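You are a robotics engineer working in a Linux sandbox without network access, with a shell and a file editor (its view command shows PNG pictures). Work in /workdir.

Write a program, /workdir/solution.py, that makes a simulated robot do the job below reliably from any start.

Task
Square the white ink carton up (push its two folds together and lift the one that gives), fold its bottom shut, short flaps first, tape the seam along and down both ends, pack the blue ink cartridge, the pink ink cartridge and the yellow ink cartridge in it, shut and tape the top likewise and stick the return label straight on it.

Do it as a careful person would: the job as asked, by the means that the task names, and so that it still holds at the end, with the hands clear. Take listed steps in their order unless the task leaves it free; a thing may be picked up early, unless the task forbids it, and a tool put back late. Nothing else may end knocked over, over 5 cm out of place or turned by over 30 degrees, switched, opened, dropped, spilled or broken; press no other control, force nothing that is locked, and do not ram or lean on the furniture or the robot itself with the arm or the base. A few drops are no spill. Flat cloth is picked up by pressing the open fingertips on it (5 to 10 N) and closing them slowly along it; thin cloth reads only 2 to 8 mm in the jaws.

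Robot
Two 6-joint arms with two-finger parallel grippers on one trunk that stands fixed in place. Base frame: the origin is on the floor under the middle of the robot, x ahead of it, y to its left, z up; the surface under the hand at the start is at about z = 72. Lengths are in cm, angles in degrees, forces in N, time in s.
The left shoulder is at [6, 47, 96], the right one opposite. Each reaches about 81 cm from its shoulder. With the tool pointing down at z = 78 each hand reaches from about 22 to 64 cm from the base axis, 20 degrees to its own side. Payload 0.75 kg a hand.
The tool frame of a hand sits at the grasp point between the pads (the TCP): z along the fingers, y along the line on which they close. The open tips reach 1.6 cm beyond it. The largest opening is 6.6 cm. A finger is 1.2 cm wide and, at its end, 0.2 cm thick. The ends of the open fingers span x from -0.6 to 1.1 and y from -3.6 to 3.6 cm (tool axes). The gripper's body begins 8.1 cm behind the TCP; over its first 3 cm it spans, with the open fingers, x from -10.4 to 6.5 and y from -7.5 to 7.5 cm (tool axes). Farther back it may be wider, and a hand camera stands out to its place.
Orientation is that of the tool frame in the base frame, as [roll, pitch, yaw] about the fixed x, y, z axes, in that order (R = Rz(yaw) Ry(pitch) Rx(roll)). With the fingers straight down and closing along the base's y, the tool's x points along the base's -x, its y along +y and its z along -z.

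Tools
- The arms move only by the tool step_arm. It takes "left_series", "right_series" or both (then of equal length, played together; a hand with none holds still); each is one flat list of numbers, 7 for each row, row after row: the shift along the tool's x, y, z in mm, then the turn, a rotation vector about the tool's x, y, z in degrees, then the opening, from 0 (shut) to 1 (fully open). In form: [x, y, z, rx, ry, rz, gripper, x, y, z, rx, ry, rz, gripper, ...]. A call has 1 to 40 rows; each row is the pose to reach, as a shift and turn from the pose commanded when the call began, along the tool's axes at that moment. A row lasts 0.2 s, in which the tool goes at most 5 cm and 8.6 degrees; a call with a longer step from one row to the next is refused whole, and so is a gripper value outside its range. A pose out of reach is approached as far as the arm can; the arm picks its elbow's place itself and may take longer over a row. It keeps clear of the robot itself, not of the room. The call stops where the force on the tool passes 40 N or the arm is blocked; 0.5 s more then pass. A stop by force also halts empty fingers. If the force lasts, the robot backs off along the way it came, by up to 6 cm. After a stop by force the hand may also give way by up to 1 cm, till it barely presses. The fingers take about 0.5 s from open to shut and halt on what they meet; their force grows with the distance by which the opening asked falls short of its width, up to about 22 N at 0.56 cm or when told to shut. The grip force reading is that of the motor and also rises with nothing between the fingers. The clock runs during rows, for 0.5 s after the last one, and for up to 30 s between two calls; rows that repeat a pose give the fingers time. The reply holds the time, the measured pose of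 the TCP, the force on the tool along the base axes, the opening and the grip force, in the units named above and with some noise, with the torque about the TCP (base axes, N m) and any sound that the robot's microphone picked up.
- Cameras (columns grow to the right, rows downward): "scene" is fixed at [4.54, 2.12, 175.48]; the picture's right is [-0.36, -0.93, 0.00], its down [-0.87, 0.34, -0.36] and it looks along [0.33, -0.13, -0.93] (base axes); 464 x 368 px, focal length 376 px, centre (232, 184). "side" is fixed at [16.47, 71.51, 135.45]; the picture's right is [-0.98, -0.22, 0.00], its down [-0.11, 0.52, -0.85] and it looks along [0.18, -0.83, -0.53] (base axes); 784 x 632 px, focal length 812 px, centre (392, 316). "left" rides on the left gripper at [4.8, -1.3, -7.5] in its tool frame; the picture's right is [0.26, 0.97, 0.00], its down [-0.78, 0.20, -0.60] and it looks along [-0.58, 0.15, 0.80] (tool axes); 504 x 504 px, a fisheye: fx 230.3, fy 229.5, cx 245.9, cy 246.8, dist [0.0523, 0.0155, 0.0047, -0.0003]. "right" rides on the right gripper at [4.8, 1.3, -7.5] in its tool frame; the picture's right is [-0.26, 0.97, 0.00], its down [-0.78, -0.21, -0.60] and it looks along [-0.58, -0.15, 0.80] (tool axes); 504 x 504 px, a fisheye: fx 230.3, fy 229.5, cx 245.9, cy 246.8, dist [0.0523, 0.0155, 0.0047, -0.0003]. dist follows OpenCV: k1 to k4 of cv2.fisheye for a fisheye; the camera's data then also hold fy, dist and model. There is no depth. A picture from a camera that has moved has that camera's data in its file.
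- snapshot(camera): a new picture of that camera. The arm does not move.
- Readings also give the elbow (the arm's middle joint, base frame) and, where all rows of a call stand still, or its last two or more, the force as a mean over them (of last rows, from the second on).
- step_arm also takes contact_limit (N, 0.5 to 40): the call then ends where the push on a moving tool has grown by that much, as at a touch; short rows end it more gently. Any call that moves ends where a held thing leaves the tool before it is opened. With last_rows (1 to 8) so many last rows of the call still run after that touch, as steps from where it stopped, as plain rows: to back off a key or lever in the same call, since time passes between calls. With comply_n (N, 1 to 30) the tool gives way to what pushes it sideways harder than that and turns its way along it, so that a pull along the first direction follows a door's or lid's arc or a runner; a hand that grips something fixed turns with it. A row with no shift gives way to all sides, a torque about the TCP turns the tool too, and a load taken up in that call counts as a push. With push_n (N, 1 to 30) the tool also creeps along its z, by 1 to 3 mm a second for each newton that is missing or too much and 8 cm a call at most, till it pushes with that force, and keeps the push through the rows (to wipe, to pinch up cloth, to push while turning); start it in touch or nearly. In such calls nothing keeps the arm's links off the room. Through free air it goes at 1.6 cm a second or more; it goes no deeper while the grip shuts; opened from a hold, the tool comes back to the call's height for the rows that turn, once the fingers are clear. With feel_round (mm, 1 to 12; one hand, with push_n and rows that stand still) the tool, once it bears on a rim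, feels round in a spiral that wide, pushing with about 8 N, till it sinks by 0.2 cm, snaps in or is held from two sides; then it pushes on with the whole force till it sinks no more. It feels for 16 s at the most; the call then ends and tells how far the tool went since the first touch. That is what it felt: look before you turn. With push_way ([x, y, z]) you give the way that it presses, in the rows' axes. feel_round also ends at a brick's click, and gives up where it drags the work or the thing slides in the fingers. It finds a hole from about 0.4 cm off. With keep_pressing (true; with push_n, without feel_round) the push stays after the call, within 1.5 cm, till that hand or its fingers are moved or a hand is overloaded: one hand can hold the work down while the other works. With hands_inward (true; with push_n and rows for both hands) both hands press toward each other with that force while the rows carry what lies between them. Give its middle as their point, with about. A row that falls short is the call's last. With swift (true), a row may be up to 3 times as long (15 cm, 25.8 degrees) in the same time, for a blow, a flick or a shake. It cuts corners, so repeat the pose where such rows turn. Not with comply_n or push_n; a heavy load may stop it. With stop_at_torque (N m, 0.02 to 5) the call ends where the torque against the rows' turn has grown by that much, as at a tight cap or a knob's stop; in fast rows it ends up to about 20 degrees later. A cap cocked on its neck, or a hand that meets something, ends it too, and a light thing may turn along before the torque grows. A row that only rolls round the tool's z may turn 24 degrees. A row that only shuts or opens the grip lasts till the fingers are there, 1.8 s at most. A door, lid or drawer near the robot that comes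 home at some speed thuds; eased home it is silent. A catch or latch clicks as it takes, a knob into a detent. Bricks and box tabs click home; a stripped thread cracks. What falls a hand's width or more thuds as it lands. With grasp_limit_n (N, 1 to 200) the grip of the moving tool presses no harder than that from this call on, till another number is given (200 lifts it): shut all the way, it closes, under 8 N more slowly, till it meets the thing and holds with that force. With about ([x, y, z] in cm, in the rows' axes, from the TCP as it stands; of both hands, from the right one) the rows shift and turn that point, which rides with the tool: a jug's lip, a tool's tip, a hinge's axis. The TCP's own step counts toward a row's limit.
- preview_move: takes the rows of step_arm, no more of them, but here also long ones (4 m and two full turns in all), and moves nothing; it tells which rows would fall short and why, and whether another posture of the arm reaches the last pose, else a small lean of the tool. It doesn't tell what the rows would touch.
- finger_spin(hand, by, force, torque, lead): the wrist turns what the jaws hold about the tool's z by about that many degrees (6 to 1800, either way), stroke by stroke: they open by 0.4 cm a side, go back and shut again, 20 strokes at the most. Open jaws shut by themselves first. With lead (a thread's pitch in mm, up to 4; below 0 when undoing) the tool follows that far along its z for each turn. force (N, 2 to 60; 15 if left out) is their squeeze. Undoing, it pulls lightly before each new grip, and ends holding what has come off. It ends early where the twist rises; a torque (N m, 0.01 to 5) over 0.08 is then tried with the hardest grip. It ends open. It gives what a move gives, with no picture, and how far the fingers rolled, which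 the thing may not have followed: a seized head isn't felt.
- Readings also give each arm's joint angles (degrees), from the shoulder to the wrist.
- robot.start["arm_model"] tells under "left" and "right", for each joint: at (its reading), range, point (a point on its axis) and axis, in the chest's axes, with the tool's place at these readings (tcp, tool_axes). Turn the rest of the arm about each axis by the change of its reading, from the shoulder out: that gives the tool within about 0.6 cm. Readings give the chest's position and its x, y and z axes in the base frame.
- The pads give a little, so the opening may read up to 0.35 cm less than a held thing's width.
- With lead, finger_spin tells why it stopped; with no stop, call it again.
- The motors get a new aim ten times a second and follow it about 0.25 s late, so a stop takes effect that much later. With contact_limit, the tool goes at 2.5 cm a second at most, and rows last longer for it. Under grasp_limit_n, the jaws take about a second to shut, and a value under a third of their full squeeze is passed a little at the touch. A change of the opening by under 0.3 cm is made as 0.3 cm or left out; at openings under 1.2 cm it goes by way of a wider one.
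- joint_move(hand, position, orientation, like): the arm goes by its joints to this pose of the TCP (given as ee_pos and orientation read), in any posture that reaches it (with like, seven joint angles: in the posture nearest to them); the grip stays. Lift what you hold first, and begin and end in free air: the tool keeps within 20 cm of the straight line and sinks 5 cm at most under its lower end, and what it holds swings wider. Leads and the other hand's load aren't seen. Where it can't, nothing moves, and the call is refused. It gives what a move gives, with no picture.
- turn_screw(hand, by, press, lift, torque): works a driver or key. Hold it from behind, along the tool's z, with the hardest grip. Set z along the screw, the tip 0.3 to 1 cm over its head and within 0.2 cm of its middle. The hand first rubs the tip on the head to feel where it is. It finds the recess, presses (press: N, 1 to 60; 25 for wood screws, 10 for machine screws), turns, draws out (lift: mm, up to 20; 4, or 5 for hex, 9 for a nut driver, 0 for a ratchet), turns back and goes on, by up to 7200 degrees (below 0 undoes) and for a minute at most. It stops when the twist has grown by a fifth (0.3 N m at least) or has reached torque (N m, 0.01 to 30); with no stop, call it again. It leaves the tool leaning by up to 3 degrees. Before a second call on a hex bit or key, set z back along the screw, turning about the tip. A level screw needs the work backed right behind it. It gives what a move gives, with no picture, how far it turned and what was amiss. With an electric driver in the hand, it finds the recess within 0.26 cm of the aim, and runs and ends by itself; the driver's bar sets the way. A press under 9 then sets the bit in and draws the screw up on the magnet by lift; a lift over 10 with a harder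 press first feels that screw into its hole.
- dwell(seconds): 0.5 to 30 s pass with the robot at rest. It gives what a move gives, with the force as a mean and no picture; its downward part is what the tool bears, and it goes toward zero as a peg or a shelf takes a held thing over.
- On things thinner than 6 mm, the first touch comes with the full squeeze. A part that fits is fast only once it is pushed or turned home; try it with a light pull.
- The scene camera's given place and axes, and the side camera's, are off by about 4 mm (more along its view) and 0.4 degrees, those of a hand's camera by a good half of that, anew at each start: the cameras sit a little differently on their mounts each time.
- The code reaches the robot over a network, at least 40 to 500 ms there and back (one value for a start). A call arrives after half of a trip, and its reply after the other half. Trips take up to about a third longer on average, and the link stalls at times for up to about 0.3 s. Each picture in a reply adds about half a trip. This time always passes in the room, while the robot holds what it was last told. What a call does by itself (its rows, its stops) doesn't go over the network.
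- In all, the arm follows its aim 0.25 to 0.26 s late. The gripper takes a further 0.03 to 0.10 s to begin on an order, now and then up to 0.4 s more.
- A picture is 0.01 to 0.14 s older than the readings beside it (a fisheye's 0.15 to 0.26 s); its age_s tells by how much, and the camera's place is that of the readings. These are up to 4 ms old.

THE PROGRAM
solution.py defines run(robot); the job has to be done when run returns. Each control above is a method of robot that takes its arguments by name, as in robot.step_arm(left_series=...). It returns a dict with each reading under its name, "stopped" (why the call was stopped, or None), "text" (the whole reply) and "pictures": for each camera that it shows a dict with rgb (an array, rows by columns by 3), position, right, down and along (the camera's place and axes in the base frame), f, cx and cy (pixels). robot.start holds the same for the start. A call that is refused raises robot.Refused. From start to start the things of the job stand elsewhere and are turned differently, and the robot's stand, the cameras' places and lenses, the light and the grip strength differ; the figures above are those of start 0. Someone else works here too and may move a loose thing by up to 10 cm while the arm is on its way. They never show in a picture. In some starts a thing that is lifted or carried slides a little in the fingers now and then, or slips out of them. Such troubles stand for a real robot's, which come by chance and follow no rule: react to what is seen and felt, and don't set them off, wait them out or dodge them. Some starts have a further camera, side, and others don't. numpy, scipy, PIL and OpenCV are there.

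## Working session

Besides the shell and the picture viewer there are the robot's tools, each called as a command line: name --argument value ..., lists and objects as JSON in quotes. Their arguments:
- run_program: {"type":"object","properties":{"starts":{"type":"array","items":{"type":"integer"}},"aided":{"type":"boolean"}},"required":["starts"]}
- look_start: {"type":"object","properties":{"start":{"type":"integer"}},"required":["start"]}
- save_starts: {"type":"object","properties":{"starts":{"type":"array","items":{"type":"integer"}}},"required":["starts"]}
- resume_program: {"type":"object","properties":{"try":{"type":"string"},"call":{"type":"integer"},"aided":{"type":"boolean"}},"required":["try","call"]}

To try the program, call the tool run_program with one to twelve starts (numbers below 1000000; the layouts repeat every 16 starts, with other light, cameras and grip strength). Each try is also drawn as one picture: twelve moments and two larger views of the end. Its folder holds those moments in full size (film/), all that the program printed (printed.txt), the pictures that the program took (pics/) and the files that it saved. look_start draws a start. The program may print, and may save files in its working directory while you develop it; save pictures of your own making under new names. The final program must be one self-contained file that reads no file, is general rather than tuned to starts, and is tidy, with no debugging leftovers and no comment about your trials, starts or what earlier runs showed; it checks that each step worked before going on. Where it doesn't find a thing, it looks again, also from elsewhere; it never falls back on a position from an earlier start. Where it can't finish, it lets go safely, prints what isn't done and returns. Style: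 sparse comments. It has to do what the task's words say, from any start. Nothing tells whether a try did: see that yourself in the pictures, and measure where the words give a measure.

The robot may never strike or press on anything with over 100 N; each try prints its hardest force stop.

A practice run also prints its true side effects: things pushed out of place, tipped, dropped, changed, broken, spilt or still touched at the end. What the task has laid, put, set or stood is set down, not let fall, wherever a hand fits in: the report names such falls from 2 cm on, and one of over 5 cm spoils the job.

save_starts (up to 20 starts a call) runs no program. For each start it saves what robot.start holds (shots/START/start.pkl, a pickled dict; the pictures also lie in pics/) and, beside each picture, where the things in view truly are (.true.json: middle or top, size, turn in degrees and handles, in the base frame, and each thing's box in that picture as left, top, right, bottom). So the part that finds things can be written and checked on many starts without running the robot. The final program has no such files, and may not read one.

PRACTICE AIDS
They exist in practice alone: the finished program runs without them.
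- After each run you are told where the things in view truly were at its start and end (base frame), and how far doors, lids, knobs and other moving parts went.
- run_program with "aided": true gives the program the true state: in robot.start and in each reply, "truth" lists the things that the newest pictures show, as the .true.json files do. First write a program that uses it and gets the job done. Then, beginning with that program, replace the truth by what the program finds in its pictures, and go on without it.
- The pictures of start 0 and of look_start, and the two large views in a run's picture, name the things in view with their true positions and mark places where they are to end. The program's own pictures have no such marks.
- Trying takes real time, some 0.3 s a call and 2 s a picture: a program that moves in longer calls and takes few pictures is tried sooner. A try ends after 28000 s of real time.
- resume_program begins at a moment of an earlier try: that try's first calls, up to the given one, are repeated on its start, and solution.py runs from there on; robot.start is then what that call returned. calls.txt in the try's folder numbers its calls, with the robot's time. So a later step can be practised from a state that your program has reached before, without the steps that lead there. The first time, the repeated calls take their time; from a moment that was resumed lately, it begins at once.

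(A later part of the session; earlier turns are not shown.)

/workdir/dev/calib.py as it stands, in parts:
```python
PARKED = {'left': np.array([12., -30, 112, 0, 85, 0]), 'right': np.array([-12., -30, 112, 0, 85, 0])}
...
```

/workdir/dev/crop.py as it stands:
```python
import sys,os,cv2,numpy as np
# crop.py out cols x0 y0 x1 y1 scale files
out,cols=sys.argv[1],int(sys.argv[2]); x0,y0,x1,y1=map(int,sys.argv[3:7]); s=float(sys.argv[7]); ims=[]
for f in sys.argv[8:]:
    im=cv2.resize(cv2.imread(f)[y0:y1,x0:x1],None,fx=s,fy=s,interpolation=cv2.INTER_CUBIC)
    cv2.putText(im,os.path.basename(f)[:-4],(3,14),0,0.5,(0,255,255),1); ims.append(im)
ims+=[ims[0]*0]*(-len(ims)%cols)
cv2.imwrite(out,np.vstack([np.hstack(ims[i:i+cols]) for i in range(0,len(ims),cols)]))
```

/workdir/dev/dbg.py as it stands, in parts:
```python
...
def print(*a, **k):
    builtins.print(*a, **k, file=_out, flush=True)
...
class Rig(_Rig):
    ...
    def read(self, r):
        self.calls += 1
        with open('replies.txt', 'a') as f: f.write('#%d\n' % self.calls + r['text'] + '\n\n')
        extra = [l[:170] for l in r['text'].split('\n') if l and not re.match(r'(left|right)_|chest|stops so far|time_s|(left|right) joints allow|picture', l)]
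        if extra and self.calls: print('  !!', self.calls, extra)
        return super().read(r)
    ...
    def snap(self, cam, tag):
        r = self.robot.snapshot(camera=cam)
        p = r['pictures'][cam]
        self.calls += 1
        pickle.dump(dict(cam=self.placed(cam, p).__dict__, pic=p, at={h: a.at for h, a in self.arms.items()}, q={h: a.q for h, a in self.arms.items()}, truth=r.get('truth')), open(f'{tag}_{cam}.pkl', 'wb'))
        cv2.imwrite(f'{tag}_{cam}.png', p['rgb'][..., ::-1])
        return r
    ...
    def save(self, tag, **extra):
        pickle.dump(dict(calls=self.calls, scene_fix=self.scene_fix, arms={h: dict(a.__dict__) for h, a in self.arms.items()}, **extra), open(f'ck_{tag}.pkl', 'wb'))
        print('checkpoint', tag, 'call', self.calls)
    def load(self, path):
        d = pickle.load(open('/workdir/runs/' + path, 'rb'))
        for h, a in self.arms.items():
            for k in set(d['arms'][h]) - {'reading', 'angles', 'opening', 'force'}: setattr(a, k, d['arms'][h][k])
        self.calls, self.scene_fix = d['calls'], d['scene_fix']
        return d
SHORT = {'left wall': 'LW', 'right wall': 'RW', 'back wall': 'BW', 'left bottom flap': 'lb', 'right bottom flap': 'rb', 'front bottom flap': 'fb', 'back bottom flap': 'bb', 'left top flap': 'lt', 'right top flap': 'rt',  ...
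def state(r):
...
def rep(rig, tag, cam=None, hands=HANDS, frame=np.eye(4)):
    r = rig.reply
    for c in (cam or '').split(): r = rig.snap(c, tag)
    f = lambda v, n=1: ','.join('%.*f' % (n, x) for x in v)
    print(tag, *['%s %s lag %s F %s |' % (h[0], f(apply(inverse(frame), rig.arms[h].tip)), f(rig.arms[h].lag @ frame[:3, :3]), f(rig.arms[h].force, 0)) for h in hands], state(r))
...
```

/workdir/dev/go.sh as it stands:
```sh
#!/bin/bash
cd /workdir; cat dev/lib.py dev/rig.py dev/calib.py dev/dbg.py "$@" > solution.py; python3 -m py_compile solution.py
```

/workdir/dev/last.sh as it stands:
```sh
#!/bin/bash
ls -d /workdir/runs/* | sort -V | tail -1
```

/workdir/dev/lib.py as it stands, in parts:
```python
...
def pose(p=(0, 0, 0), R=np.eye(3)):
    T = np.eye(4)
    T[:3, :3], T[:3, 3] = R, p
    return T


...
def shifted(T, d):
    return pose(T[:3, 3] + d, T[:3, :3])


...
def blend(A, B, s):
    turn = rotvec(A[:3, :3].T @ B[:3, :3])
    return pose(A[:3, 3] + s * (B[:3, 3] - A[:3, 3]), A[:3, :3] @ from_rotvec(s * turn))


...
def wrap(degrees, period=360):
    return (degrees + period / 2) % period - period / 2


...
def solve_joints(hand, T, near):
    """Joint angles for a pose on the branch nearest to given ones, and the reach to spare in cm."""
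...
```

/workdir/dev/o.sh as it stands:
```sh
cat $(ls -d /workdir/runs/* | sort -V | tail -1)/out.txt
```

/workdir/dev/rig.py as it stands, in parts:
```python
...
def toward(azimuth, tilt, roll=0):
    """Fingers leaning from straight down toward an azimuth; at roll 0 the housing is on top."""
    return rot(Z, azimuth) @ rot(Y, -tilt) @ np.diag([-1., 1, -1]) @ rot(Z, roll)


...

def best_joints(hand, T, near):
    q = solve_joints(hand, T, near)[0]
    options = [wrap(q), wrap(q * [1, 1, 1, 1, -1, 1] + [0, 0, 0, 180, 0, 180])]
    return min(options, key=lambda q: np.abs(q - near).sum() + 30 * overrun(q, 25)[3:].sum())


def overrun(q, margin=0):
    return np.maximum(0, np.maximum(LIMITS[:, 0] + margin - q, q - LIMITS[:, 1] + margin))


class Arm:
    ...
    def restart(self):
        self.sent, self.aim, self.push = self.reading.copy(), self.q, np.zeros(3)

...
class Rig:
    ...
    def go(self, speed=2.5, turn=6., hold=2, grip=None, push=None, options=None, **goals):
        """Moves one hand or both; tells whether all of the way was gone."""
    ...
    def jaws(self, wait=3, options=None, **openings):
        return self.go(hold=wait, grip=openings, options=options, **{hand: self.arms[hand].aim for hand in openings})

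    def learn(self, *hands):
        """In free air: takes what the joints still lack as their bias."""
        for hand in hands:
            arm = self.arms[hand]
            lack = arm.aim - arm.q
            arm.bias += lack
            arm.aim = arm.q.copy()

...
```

View /workdir/v/a.png

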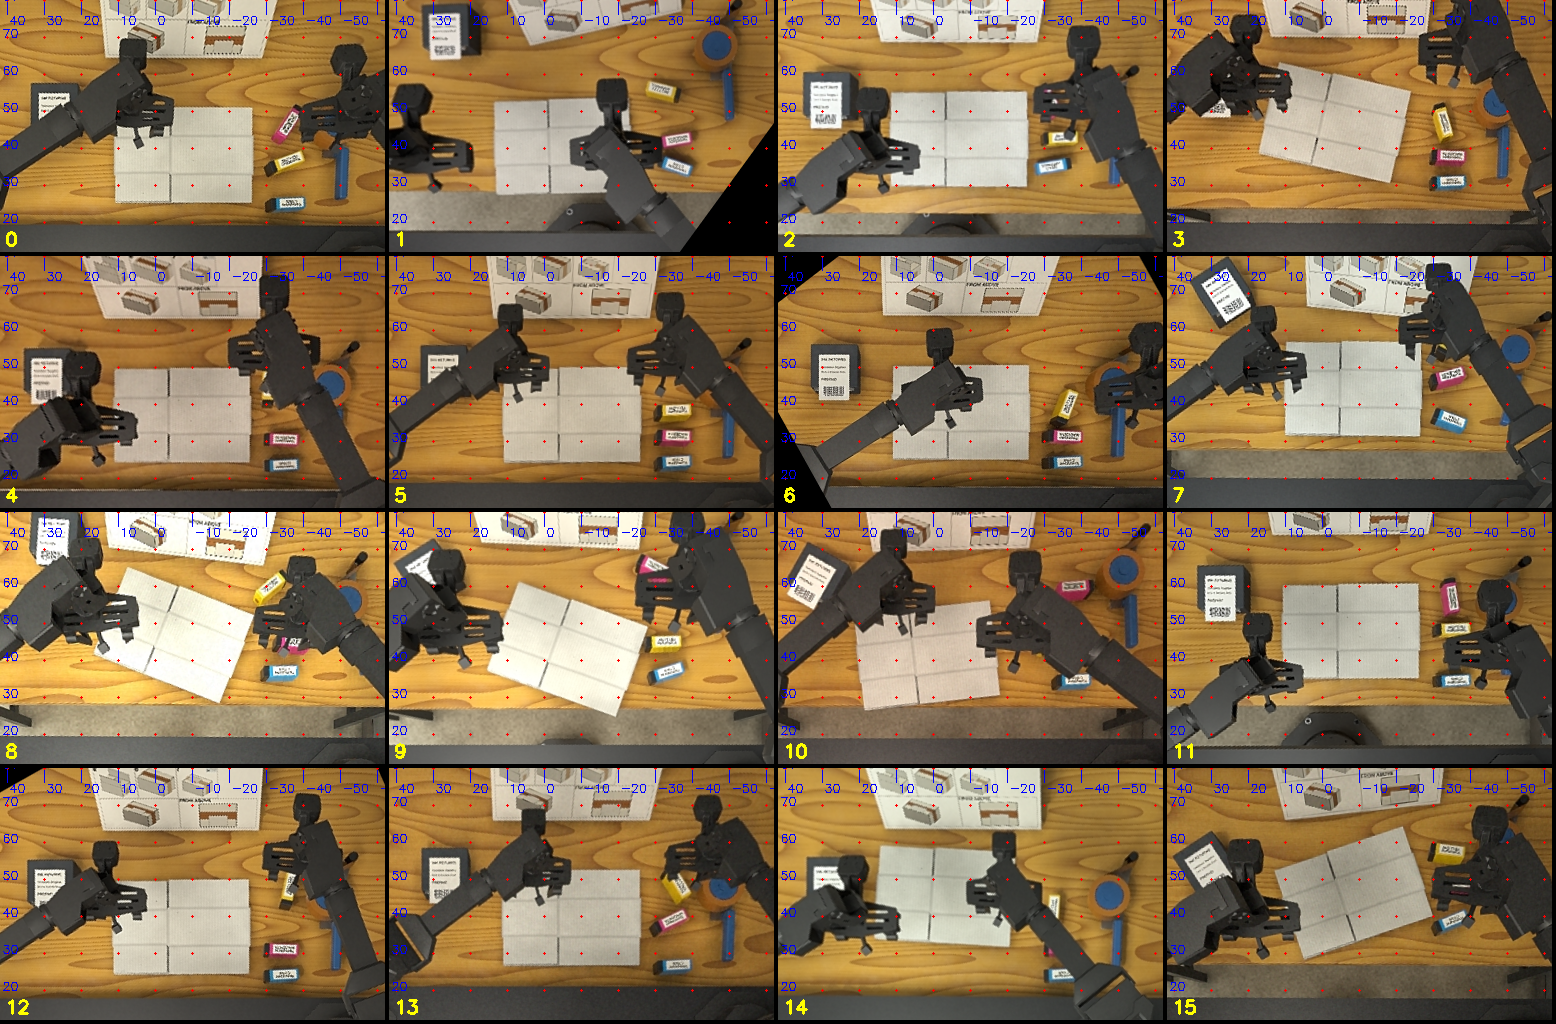

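```bash
cd /workdir; tail -3 runs/033_start11/calls.txt; python3 - <<'E'
s=open('dev/dbg.py').read()
s=s.replace("    def load(self, path):","    def load(self, path, call=None):")
s=s.replace("""        return d
SHORT""","""        if call:
            self.calls = call
            for a in self.arms.values(): a.restart()
        return d
SHORT""")
s+='''
def carton(r):
    """Frame with origin mid-carton, x along F (as truth), from wall pivots."""
    return {t['name'].replace('white ink carton', '').strip(): t for t in r['truth'] if 'carton' in t['name']}
'''
open('dev/dbg.py','w').write(s)
E
cat > dev/e18.py <<'E'
def run(robot):
    rig = Rig(robot)
    rig.load('033_start11/ck_a90.pkl', 83)
    def R(t, c='scene'):
        rep(rig, t, c)
    rig.go(left=shifted(rig.left.goal, [0, -1, 16]), right=shifted(rig.right.goal, [0, -3, 14]), speed=1.5)
    P = lambda p, tilt: pose(p, toward(0, tilt, 90))
    Rr = toward(0, 60, 90)
    end = np.array([37.1, -5.2, 81.2])
    T = pose(end + Rr[:, 2] * 1.0, Rr)
    q = best_joints('right', shifted(T, -Rr[:, 2] * 6), rig.right.aim); print(q)
    rig.go(right=q, left=PARKED['left'], grip={'right': 1})
    rig.learn('right')
    R('pre', 'right scene')
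    rig.go(right=T, speed=1)
    R('in', 'right side')
    rig.go(right=P([39.0, -5.2, 83.6], 62), speed=.6)
    R('rise', 'side')
    rig.jaws(right=0, wait=4)
    R('shut', 'side right')
    print(rig.right.opening)
    for k, (p, tilt) in enumerate((([39.5, -5.2, 88], 45), ([40, -5.2, 93], 25), ([40, -5.2, 98], 0))):
        rig.go(right=P(p, tilt), speed=1, turn=3)
        R('lift%d' % k, 'side')
    rig.save('hang')
E
dev/go.sh dev/e18.py
```

```text
82 129.4 s snapshot
83 140.3 s dwell
84 140.5 s snapshot
```

resume_program --try "033_start11" --call 83 --aided true

```text
start 11: the program ran to its end; ended at 169 s after 18 calls; force stops 0; side effects: ink carton back bottom is still touched; picture: runs/034_start11/film.png
truly, at the start (base frame, cm): blue ink cartridge middle [34.3, -34.0, 74.6], turned 3.0 degrees; white ink carton inside top [43.3, 0.0, 79.8], turned -90.0 degrees; pink ink cartridge middle [56.4, -33.7, 74.6], turned -82.0 degrees; yellow ink cartridge middle [47.7, -34.0, 74.6], turned 2.0 degrees; return label middle [55.3, 25.5, 79.5], turned -90.0 degrees; white ink carton left bottom flap middle [39.3, 3.5, 72.8], turned to 0.0 degrees (shut 90.0, open 0.0); white ink carton front bottom flap middle [38.9, 0.0, 72.2], turned to 0.0 degrees (shut 90.0, open 0.0); white ink carton left wall middle [47.8, 3.5, 72.8], turned to 2.0 degrees (shut 90.0, open 0.0); white ink carton right bottom flap middle [39.3, -18.5, 72.4], turned to -0.0 degrees (shut 90.0, open 0.0); white ink carton back bottom flap middle [38.9, -15.0, 73.1], turned to 0.0 degrees (shut 90.0, open 0.0); white ink carton left top flap middle [56.3, 3.5, 72.8], turned to 0.0 degrees (shut 90.0, open 0.0); white ink carton right wall middle [47.8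, -18.5, 72.4], turned to 2.0 degrees (shut 90.0, open 0.0); white ink carton back wall middle [47.8, -15.0, 73.1], turned to 178.0 degrees (shut 90.0, open 0.0); white ink carton front top flap middle [56.7, 0.0, 72.2], turned to 0.0 degrees (shut 90.0, open 0.0); blue tape gun middle [51.2, -47.3, 74.9], turned -2.0 degrees; label feeder middle [57.9, 25.5, 75.7], turned -90.0 degrees
truly, at the end (base frame, cm): white ink carton middle [39.2, 4.0, 84.4], turned -90.0 degrees; blue ink cartridge middle [34.3, -34.0, 74.6], turned 3.0 degrees; white ink carton inside top [45.8, 4.0, 90.4], turned -90.0 degrees; pink ink cartridge middle [56.4, -33.7, 74.6], turned -82.0 degrees; yellow ink cartridge middle [48.2, -34.0, 74.6], turned -1.0 degrees; return label middle [55.3, 25.5, 79.5], turned -90.0 degrees; white ink carton back bottom flap middle [39.9, -10.8, 93.8], turned to -4.4 degrees (shut 90.0, open 0.0); white ink carton front bottom flap middle [37.4, 4.1, 93.1], turned to 0.2 degrees (shut 90.0, open 0.0); white ink carton right bottom flap middle [38.4, -14.4, 93.1], turned to -0.0 degrees (shut 90.0, open 0.0); white ink carton left bottom flap middle [38.8, 7.7, 93.0], turned to -0.0 degrees (shut 90.0, open 0.0); white ink carton back wall middle [41.4, -10.9, 85.0], turned to 172.9 degrees (shut 90.0, open 0.0); white ink carton right wall middle [40.1, -14.5, 84.8], turned to 7.1 degrees (shut 90.0, open 0.0); white ink carton left wall middle [40.5, 7.6, 84.7], turned to 7.1 degrees (shut 90.0, open 0.0); white ink carton back top flap middle [43.2, -10.9, 76.3], turned to -0.0 degrees (shut 90.0, open 0.0); white ink carton right top flap middle [41.9, -14.5, 76.5], turned to 0.4 degrees (shut 90.0, open 0.0); white ink carton left top flap middle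 [42.3, 7.5, 76.4], turned to -1.6 degrees (shut 90.0, open 0.0)
truly, parts that move: white ink carton left bottom flap turns from 90 (shut) to 0 (open) degrees: 0 at the start, 0 to 0 on the way, -0 at the end; white ink carton front bottom flap turns from 90 (shut) to 0 (open) degrees: 0 at the start, 0 to 0.2 on the way, 0.2 at the end; white ink carton left wall turns from 90 (shut) to 0 (open) degrees: 2 at the start, 2 to 87.6 on the way, 7.1 at the end; white ink carton right bottom flap turns from 90 (shut) to 0 (open) degrees: -0 at the start, -0 to -0 on the way, -0 at the end; white ink carton back bottom flap turns from 90 (shut) to 0 (open) degrees: 0 at the start, -10.7 to 0.1 on the way, -4.4 at the end; white ink carton left top flap turns from 90 (shut) to 0 (open) degrees: 0 at the start, -1.6 to 0 on the way, -1.6 at the end; white ink carton right wall turns from 90 (shut) to 0 (open) degrees: 2 at the start, 2 to 33.1 on the way, 7.1 at the end; white ink carton back wall turns from 90 (shut) to 0 (open) degrees: 178 at the start, 92.4 to 178 on the way, 172.9 at the end
```

```bash
cd /workdir; dev/o.sh; d=$(dev/last.sh); python3 dev/crop.py v/a.png 3 230 100 650 460 1.2 $d/{in,rise,shut,lift0,lift1,lift2}_side.png
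```

```text
  !! near left label feeder -0.4
[ 77.23  37.52 101.02 102.52 -59.9   41.73]
pre l 29.6,52.2,107.7 lag 0.2,-0.1,0.3 F 0,0,-1 | r 34.7,-5.4,82.9 lag 0.0,0.0,-0.0 F 1,3,-2 |  C=[49.7, 1.3, 72.2]/-90/0 LW=33
in l 29.6,52.2,107.8 lag 0.2,-0.1,0.3 F 1,0,-1 | r 39.2,-4.9,80.0 lag 0.2,0.0,-0.1 F -1,-4,0 |  C=[49.7, 1.3, 72.2]/-90/0 LW=33
rise l 29.6,52.1,107.8 lag 0.2,-0.1,0.2 F 1,-1,-1 | r 40.2,-4.8,82.9 lag 0.2,-0.1,-0.0 F 1,-0,0 |  C=[49.7, 1.3, 72.2]/-90/0 LW=33
shut l 29.6,52.1,107.8 lag 0.2,-0.1,0.3 F 1,1,-1 | r 40.2,-4.8,82.9 lag 0.2,-0.0,-0.1 F -1,-2,-1 |  C=[49.5, 2.7, 74.3]/-90/11 bb=-11 ft=2 LW=20 rt=1
0.34
lift0 l 29.6,52.1,107.8 lag 0.2,-0.1,0.3 F 1,-0,0 | r 40.4,-4.7,87.2 lag 0.2,-0.2,-0.3 F -1,0,-1 |  C=[47.8, 3.8, 78.6]/-90/32 bb=-10 ft=2 LW=7 rt=1
lift1 l 29.6,52.1,107.8 lag 0.2,-0.1,0.2 F -0,1,-0 | r 40.4,-4.5,92.1 lag 0.3,-0.3,-0.5 F -1,-3,-0 |  C=[45.2, 4.1, 82.1]/-90/53 bb=-9 ft=2 LW=2
  !! limits right [ 50.88  29.79  43.6  156.14 -95.84 -39.12] [ 58.55  40.56  75.64 180.   -63.02 -22.66]
  !! 100 ['right hand out of reach, approached as far as the arm can: row 8 (row 8: joint 4 at its end (1 is at the shoulder); short by 0.6 cm and 4.0 degrees)']
lift2 l 29.6,52.1,107.8 lag 0.2,-0.1,0.2 F 0,-1,-0 | r 39.8,-4.4,96.0 lag 0.2,-0.5,0.1 F -6,-9,-4 |  C=[39.2, 4.0, 84.4]/-90/78 bb=-4 ft=2 LW=7
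checkpoint hang call 101
```

View /workdir/v/a.png

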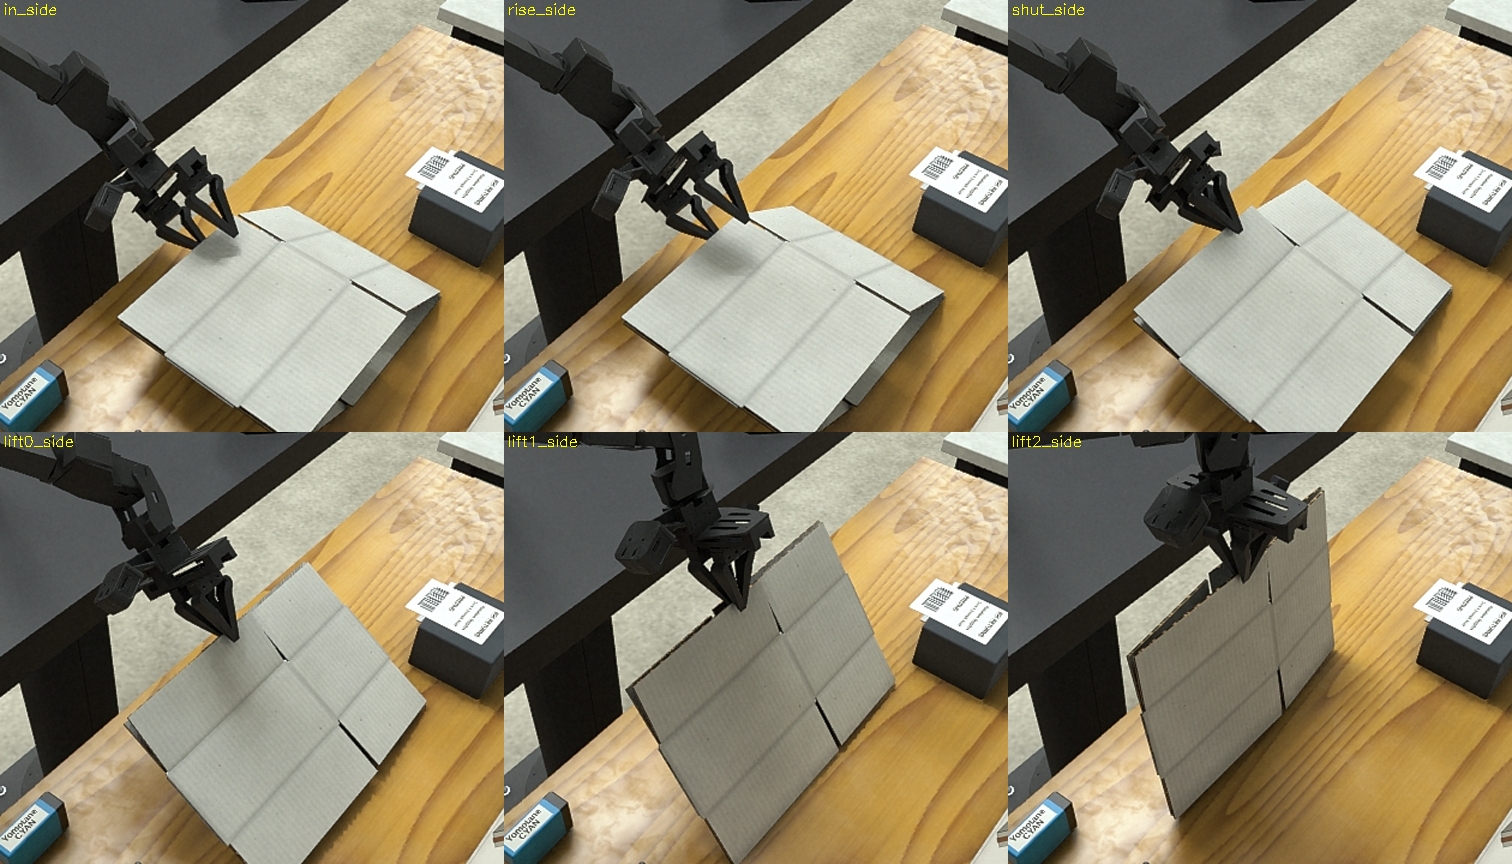

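```bash
cd /workdir; python3 - <<'E'
s=open('dev/rig.py').read()
old=s[s.index("def best_joints"):s.index("def overrun")]
new='''def best_joints(hand, path, near):
    """Joint angles for the first of some poses, in the posture that serves them all."""
    path = path if isinstance(path, list) else [path]
    q = solve_joints(hand, path[0], near)[0]
    options = [wrap(q), wrap(q * [1, 1, 1, 1, -1, 1] + [0, 0, 0, 180, 0, 180])]

    def cost(q):
        total, worst = np.abs(q - near).sum(), overrun(q, 25)[3:].sum()
        for A, B in zip(path, path[1:]):
            for s in np.linspace(0.2, 1, 5):
                q = solve_joints(hand, blend(A, B, s), q)[0]
                worst = max(worst, overrun(q, 25)[3:].sum())
        return total + 30 * worst

    return min(options, key=cost)


'''
s=s.replace(old,new)
open('dev/rig.py','w').write(s)
E
cat > dev/e18.py <<'E'
def run(robot):
    rig = Rig(robot)
    rig.load('033_start11/ck_a90.pkl', 83)
    def R(t, c='scene'):
        rep(rig, t, c)
    rig.go(left=shifted(rig.left.goal, [0, -1, 16]), right=shifted(rig.right.goal, [0, -3, 14]), speed=1.5)
    P = lambda p, tilt: pose(p, toward(0, tilt, 90))
    Rr = toward(0, 68, 90)
    end = np.array([37.1, -5.6, 80.8])
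    T = pose(end + Rr[:, 2] * 1.2, Rr)
    last = P([48, -5.6, 100], 0)
    q = best_joints('right', [shifted(T, -Rr[:, 2] * 6), T, last], rig.right.aim); print(q)
    rig.go(right=q, left=PARKED['left'], grip={'right': .8})
    rig.learn('right')
    rig.go(right=T, speed=1)
    rig.go(right=P([39.0, -5.6, 86], 68), speed=.6, grip={'right': .3})
    R('rise', 'side')
    rig.go(right=P([39.0, -5.6, 90], 68), speed=.6, grip={'right': 0})
    R('shut', 'side')
    print(rig.right.opening)
    for k, (p, tilt) in enumerate((([39.5, -5.6, 97], 68), ([43, -5.6, 101], 35), ([48, -5.6, 100], 0))):
        rig.go(right=P(p, tilt), speed=1.5, turn=4)
        R('lift%d' % k, 'side')
    rig.save('hang')
    print(carton(rig.snap('scene', 'e')))
E
dev/go.sh dev/e18.py
```

```text
(no output)
```

resume_program --try "033_start11" --call 83 --aided true

```text
start 11: the program ran to its end; ended at 168 s after 14 calls; force stops 0; side effects: ink carton back bottom is still touched; picture: runs/035_start11/film.png
truly, at the start (base frame, cm): blue ink cartridge middle [34.3, -34.0, 74.6], turned 3.0 degrees; white ink carton inside top [43.3, 0.0, 79.8], turned -90.0 degrees; pink ink cartridge middle [56.4, -33.7, 74.6], turned -82.0 degrees; yellow ink cartridge middle [47.7, -34.0, 74.6], turned 2.0 degrees; return label middle [55.3, 25.5, 79.5], turned -90.0 degrees; white ink carton left bottom flap middle [39.3, 3.5, 72.8], turned to 0.0 degrees (shut 90.0, open 0.0); white ink carton front bottom flap middle [38.9, 0.0, 72.2], turned to 0.0 degrees (shut 90.0, open 0.0); white ink carton left wall middle [47.8, 3.5, 72.8], turned to 2.0 degrees (shut 90.0, open 0.0); white ink carton right bottom flap middle [39.3, -18.5, 72.4], turned to -0.0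 degrees (shut 90.0, open 0.0); white ink carton back bottom flap middle [38.9, -15.0, 73.1], turned to 0.0 degrees (shut 90.0, open 0.0); white ink carton left top flap middle [56.3, 3.5, 72.8], turned to 0.0 degrees (shut 90.0, open 0.0); white ink carton right wall middle [47.8, -18.5, 72.4], turned to 2.0 degrees (shut 90.0, open 0.0); white ink carton back wall middle [47.8, -15.0, 73.1], turned to 178.0 degrees (shut 90.0, open 0.0); white ink carton front top flap middle [56.7, 0.0, 72.2], turned to 0.0 degrees (shut 90.0, open 0.0); blue tape gun middle [51.2, -47.3, 74.9], turned -2.0 degrees; label feeder middle [57.9, 25.5, 75.7], turned -90.0 degrees
truly, at the end (base frame, cm): white ink carton middle [35.6, -1.7, 85.7], turned -89.0 degrees; blue ink cartridge middle [34.3, -34.0, 74.6], turned 3.0 degrees; white ink carton inside top [42.7, -1.6, 91.1], turned -89.0 degrees; pink ink cartridge middle [56.4, -33.7, 74.6], turned -82.0 degrees; yellow ink cartridge middle [48.2, -34.0, 74.6], turned -1.0 degrees; return label middle [55.3, 25.5, 79.5], turned -90.0 degrees; white ink carton back bottom flap middle [46.3, -11.5, 95.8], turned to -0.7 degrees (shut 90.0, open 0.0); white ink carton left bottom flap middle [40.3, 4.4, 95.1], turned to -0.0 degrees (shut 90.0, open 0.0); white ink carton front bottom flap middle [34.5, -1.9, 94.5], turned to 0.2 degrees (shut 90.0, open 0.0); white ink carton back wall middle [47.5, -11.2, 87.0], turned to 131.1 degrees (shut 90.0, open 0.0); white ink carton right bottom flap middle [40.6, -17.8, 94.5], turned to -0.0 degrees (shut 90.0, open 0.0); white ink carton left wall middle [41.4, 4.7, 86.7], turned to 48.9 degrees (shut 90.0, open 0.0); white ink carton right wall middle [41.7, -17.6, 86.0], turned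 to 48.9 degrees (shut 90.0, open 0.0); white ink carton back top flap middle [48.6, -11.0, 78.2], turned to 0.0 degrees (shut 90.0, open 0.0); white ink carton left top flap middle [42.5, 5.0, 78.2], turned to -0.5 degrees (shut 90.0, open 0.0); white ink carton front top flap middle [36.9, -1.4, 76.9], turned to 1.3 degrees (shut 90.0, open 0.0)
truly, parts that move: white ink carton left bottom flap turns from 90 (shut) to 0 (open) degrees: 0 at the start, 0 to 0 on the way, -0 at the end; white ink carton front bottom flap turns from 90 (shut) to 0 (open) degrees: 0 at the start, 0 to 0.2 on the way, 0.2 at the end; white ink carton left wall turns from 90 (shut) to 0 (open) degrees: 2 at the start, 2 to 48.9 on the way, 48.9 at the end; white ink carton right bottom flap turns from 90 (shut) to 0 (open) degrees: -0 at the start, -0 to -0 on the way, -0 at the end; white ink carton back bottom flap turns from 90 (shut) to 0 (open) degrees: 0 at the start, -2.2 to 0.2 on the way, -0.7 at the end; white ink carton left top flap turns from 90 (shut) to 0 (open) degrees: 0 at the start, -0.5 to 0 on the way, -0.5 at the end; white ink carton right wall turns from 90 (shut) to 0 (open) degrees: 2 at the start, 2 to 48.9 on the way, 48.9 at the end; white ink carton back wall turns from 90 (shut) to 0 (open) degrees: 178 at the start, 131.1 to 178 on the way, 131.1 at the end
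```

```bash
cd /workdir; dev/o.sh | cut -c1-260; d=$(dev/last.sh); python3 dev/crop.py v/a.png 3 230 60 650 460 1 $d/{rise,shut,lift0,lift1,lift2}_side.png
```

```text
  !! near left label feeder -0.4
[ 78.88  42.   101.87  94.81 -65.92  50.68]
rise l 29.6,52.1,107.8 lag 0.3,-0.1,0.3 F 1,1,0 | r 40.3,-5.2,85.3 lag 0.2,-0.0,0.1 F -2,-2,-1 |  C=[48.8, 0.6, 73.7]/-87/7 LW=40
shut l 29.6,52.1,107.8 lag 0.3,-0.0,0.3 F 0,1,0 | r 40.3,-5.3,89.4 lag 0.2,0.1,0.0 F -0,-5,-1 |  C=[46.4, 0.3, 76.2]/-88/20 bb=-2 ft=2 LW=39
0.23
lift0 l 29.6,52.1,107.8 lag 0.3,-0.0,0.2 F 1,-1,-1 | r 40.5,-5.1,96.3 lag 0.5,-0.1,0.1 F 0,3,-1 |  C=[45.4, -1.0, 81.4]/-88/23 ft=1 LW=49
lift1 l 29.6,52.1,107.8 lag 0.3,-0.0,0.2 F 0,1,0 | r 43.2,-4.8,99.8 lag 0.7,-0.5,-0.2 F -3,-5,-4 |  C=[39.3, -0.8, 84.5]/-88/55 ft=1 LW=49
  !! limits right [  44.59   26.64   11.89  148.21 -111.79  -45.41] [ 58.32  56.32  68.7  180.   -67.91 -23.87]
  !! 95 ['right hand out of reach, approached as far as the arm can: row 9 (row 9: joint 4, 5 at its end (1 is at the shoulder); short by 0.8 cm and 4.0 degrees)']
lift2 l 29.6,52.1,107.8 lag 0.3,-0.0,0.2 F 0,0,0 | r 46.1,-5.3,97.8 lag 0.1,-1.4,-0.2 F 5,4,1 |  C=[35.6, -1.6, 85.7]/-89/82 bb=-1 ft=1 LW=49
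checkpoint hang call 96
{'': {'name': 'white ink carton', 'centre': [35.6, -1.7, 85.7], 'size': [22.0, 10.1, 0.4], 'yaw': -89.0, 'tilt': 82, 'foot_top_z': [80.4, 91.0]}, 'inside': {'name': 'white ink carton inside', 'top': [42.6, -1.6, 91.1], 'size': [20.8, 13.8], 'yaw': -89.0}, 'bac
```

View /workdir/v/a.png

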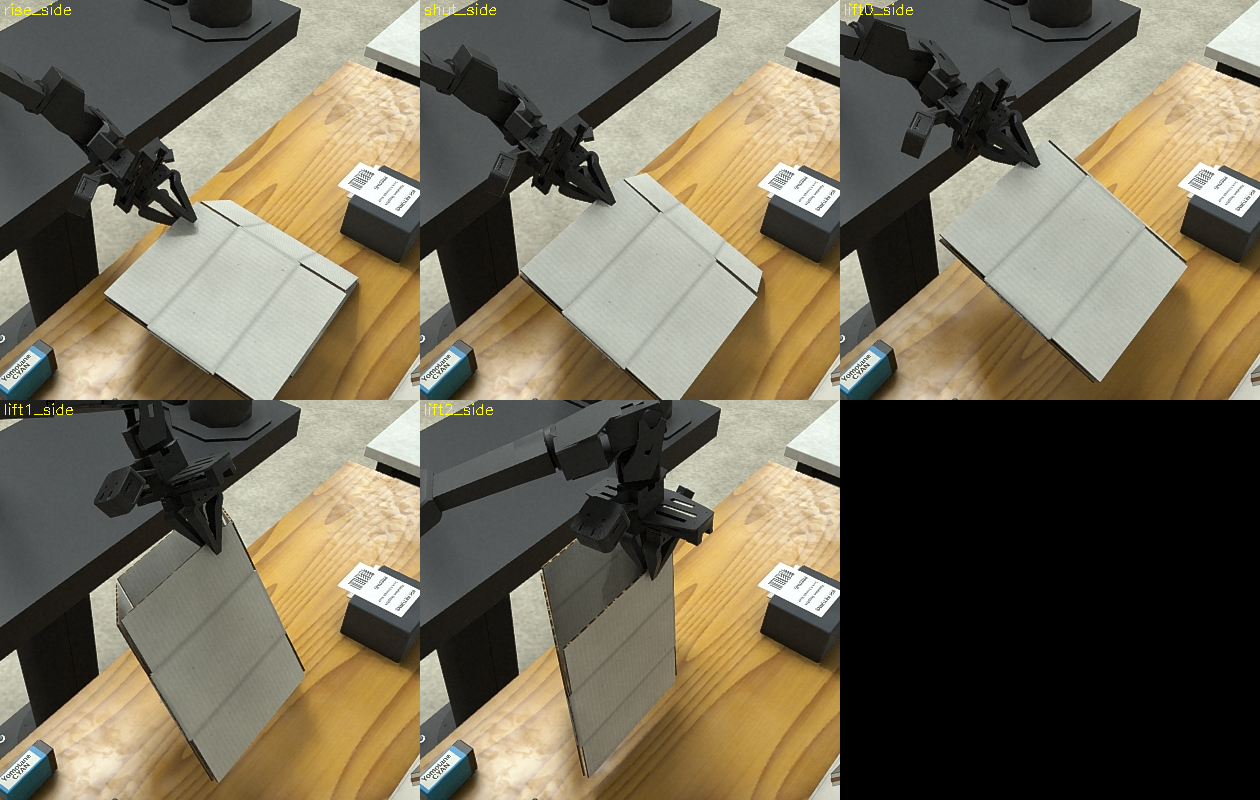

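```bash
cd /workdir; ls; ls dev; cat dev/go.sh; cat dev/lib.py
```

```text
__pycache__
dev
pics
runs
shots
solution.py
start0
v
a1.py
a2.py
a3.py
a4.py
a5.py
a6.py
a7.py
a8.py
a9.py
base0.py
calib.py
crop.py
dbg.py
e1.py
e10.py
e11.py
e12.py
e13.py
e14.py
e15.py
e16.py
e17.py
e18.py
e2.py
e3.py
e3b.py
e4.py
e5.py
e6.py
e7.py
e8.py
e9.py
go.sh
ik.py
last.sh
lib.py
o.sh
rig.py
rig0.py
sheet.py
view.py
#!/bin/bash
cd /workdir; cat dev/lib.py dev/rig.py dev/calib.py dev/dbg.py "$@" > solution.py; python3 -m py_compile solution.py
import math
import re

import cv2
import numpy as np
from scipy.optimize import least_squares
from scipy.spatial.transform import Rotation

HANDS = ('left', 'right')
X, Y, Z = np.eye(3)
TABLE = 72.
TIP = np.array([0.35, 0, 1.6])


def unit(v):
    v = np.asarray(v, float)
    return v / np.linalg.norm(v)


def from_rotvec(v):
    return cv2.Rodrigues(np.radians(np.asarray(v, float)))[0]


def rot(axis, degrees):
    return from_rotvec(unit(axis) * degrees)


def rotvec(R):
    return Rotation.from_matrix(R).as_rotvec(degrees=True)


def pose(p=(0, 0, 0), R=np.eye(3)):
    T = np.eye(4)
    T[:3, :3], T[:3, 3] = R, p
    return T


def nudge(x):
    return pose(x[:3], from_rotvec(x[3:6]))


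def inverse(T):
    return pose(-T[:3, :3].T @ T[:3, 3], T[:3, :3].T)


def apply(T, points):
    return np.asarray(points, float) @ T[:3, :3].T + T[:3, 3]


def shifted(T, d):
    return pose(T[:3, 3] + d, T[:3, :3])


def aim(z, x):
    """Tool axes with the fingers along z and the tool's x as near to x as can be."""
    z = unit(z)
    x = unit(np.asarray(x, float) - z * np.dot(x, z))
    return np.column_stack([x, np.cross(z, x), z])


def blend(A, B, s):
    turn = rotvec(A[:3, :3].T @ B[:3, :3])
    return pose(A[:3, 3] + s * (B[:3, 3] - A[:3, 3]), A[:3, :3] @ from_rotvec(s * turn))


def gap(A, B):
    cos = ((A[:3, :3] * B[:3, :3]).sum() - 1) / 2
    return np.linalg.norm(A[:3, 3] - B[:3, 3]), math.degrees(math.acos(min(1, max(-1, cos))))


def wrap(degrees, period=360):
    return (degrees + period / 2) % period - period / 2


UPPER, FORE, HAND, CRANK = 30.59, 30.0, 19.97, 11.23
LIMITS = np.array([[-175, 175], [-104, 70], [2, 178], [-175, 175], [-105, 126], [-175, 175]], float)
TOOL_AT_ZERO = np.array([[0, 0, 1], [0, 1, 0], [-1, 0, 0]], float)
SHOULDER = {'left': np.array([6., 47, 96]), 'right': np.array([6., -47, 96])}
MIRROR = {'left': np.array([-1, 1, 1, -1, 1, -1]), 'right': np.ones(6)}


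def chain(hand, q):
    """The tool's pose, and each joint's point and axis."""
    R0 = rot(Z, q[0])
    s = SHOULDER[hand]
    elbow = s + R0 @ rot(Y, q[1] + CRANK) @ Z * UPPER
    R2 = R0 @ rot(Y, q[1] + q[2] - 90)
    wrist = elbow + R2 @ X * FORE
    R3 = R2 @ rot(X, q[3])
    R5 = R3 @ rot(Y, q[4]) @ rot(X, q[5])
    points = np.array([s, s, elbow, wrist, wrist, wrist])
    axes = np.array([Z, R0 @ Y, R0 @ Y, R2 @ X, R3 @ Y, R5 @ X])
    return pose(wrist + R5 @ X * HAND, R5 @ TOOL_AT_ZERO), points, axes


def solve_joints(hand, T, near):
    """Joint angles for a pose on the branch nearest to given ones, and the reach to spare in cm."""
    w = T[:3, 3] - HAND * T[:3, 2] - SHOULDER[hand]
    waist = math.degrees(math.atan2(w[1], w[0]))
    r, d = math.hypot(w[0], w[1]), np.linalg.norm(w)
    spare = UPPER + FORE - d
    d = min(d, UPPER + FORE - 1e-3)
    rise = math.degrees(math.atan2(w[2], r))
    at_shoulder = math.degrees(math.acos(np.clip((UPPER**2 + d * d - FORE**2) / (2 * UPPER * d), -1, 1)))
    at_wrist = math.degrees(math.acos(np.clip((FORE**2 + d * d - UPPER**2) / (2 * FORE * d), -1, 1)))
    shoulder = 90 - rise - at_shoulder - CRANK
    slope = at_wrist - rise
    M = (rot(Z, waist) @ rot(Y, slope)).T @ T[:3, :3] @ TOOL_AT_ZERO.T
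    bend = math.degrees(math.acos(np.clip(M[0, 0], -1, 1)))
    roll = math.degrees(math.atan2(M[1, 0], -M[2, 0]))
    spin = math.degrees(math.atan2(M[0, 1], M[0, 2]))
    options = []
    for flip in (0, 1):
        q = np.array([waist, shoulder, slope + 90 - shoulder, roll + 180 * flip, bend * (1 - 2 * flip), spin + 180 * flip])
        options.append(near + wrap(q - near))
    return min(options, key=lambda q: np.abs(q - near).sum()), spare


class Camera:
    def __init__(self, picture):
        self.rgb = picture.get('rgb')
        axes = np.column_stack([picture['right'], picture['down'], picture['along']])
        self.T = pose(picture['position'], Rotation.from_matrix(axes).as_matrix())
        self.focal = np.array([picture['f'], picture.get('fy', picture['f'])])
        self.centre = np.array([picture['cx'], picture['cy']])
        self.dist = np.array(picture['dist']) if picture.get('model') == 'fisheye' else None

    def bent(self, angle):
        return angle * (1 + sum(k * angle**(2 * i + 2) for i, k in enumerate(self.dist)))

    def project(self, points):
        p = apply(inverse(self.T), points)
        if self.dist is None:
            return p[..., :2] / p[..., 2:] * self.focal + self.centre
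        r = np.maximum(np.linalg.norm(p[..., :2], axis=-1, keepdims=True), 1e-9)
        return p[..., :2] / r * self.bent(np.arctan2(r, p[..., 2:])) * self.focal + self.centre

    def rays(self, pixels):
        u = (np.asarray(pixels, float) - self.centre) / self.focal
        r = np.maximum(np.linalg.norm(u, axis=-1, keepdims=True), 1e-9)
        if self.dist is None:
            angle = np.arctan(r)
        else:
            table = np.linspace(0, 1.7, 400)
            angle = np.interp(r, self.bent(table), table)
        return np.concatenate([u / r * np.sin(angle), np.cos(angle)], -1) @ self.T[:3, :3].T

    def on_plane(self, pixels, point, normal=Z):
        d = self.rays(pixels)
        o = self.T[:3, 3]
        return o + d * (np.dot(np.asarray(point) - o, normal) / (d @ normal))[..., None]

    def sample(self, points, image=None):
        uv = self.project(points).astype(np.float32)
        return cv2.remap(self.rgb if image is None else image, uv[..., 0], uv[..., 1], cv2.INTER_LINEAR)
```

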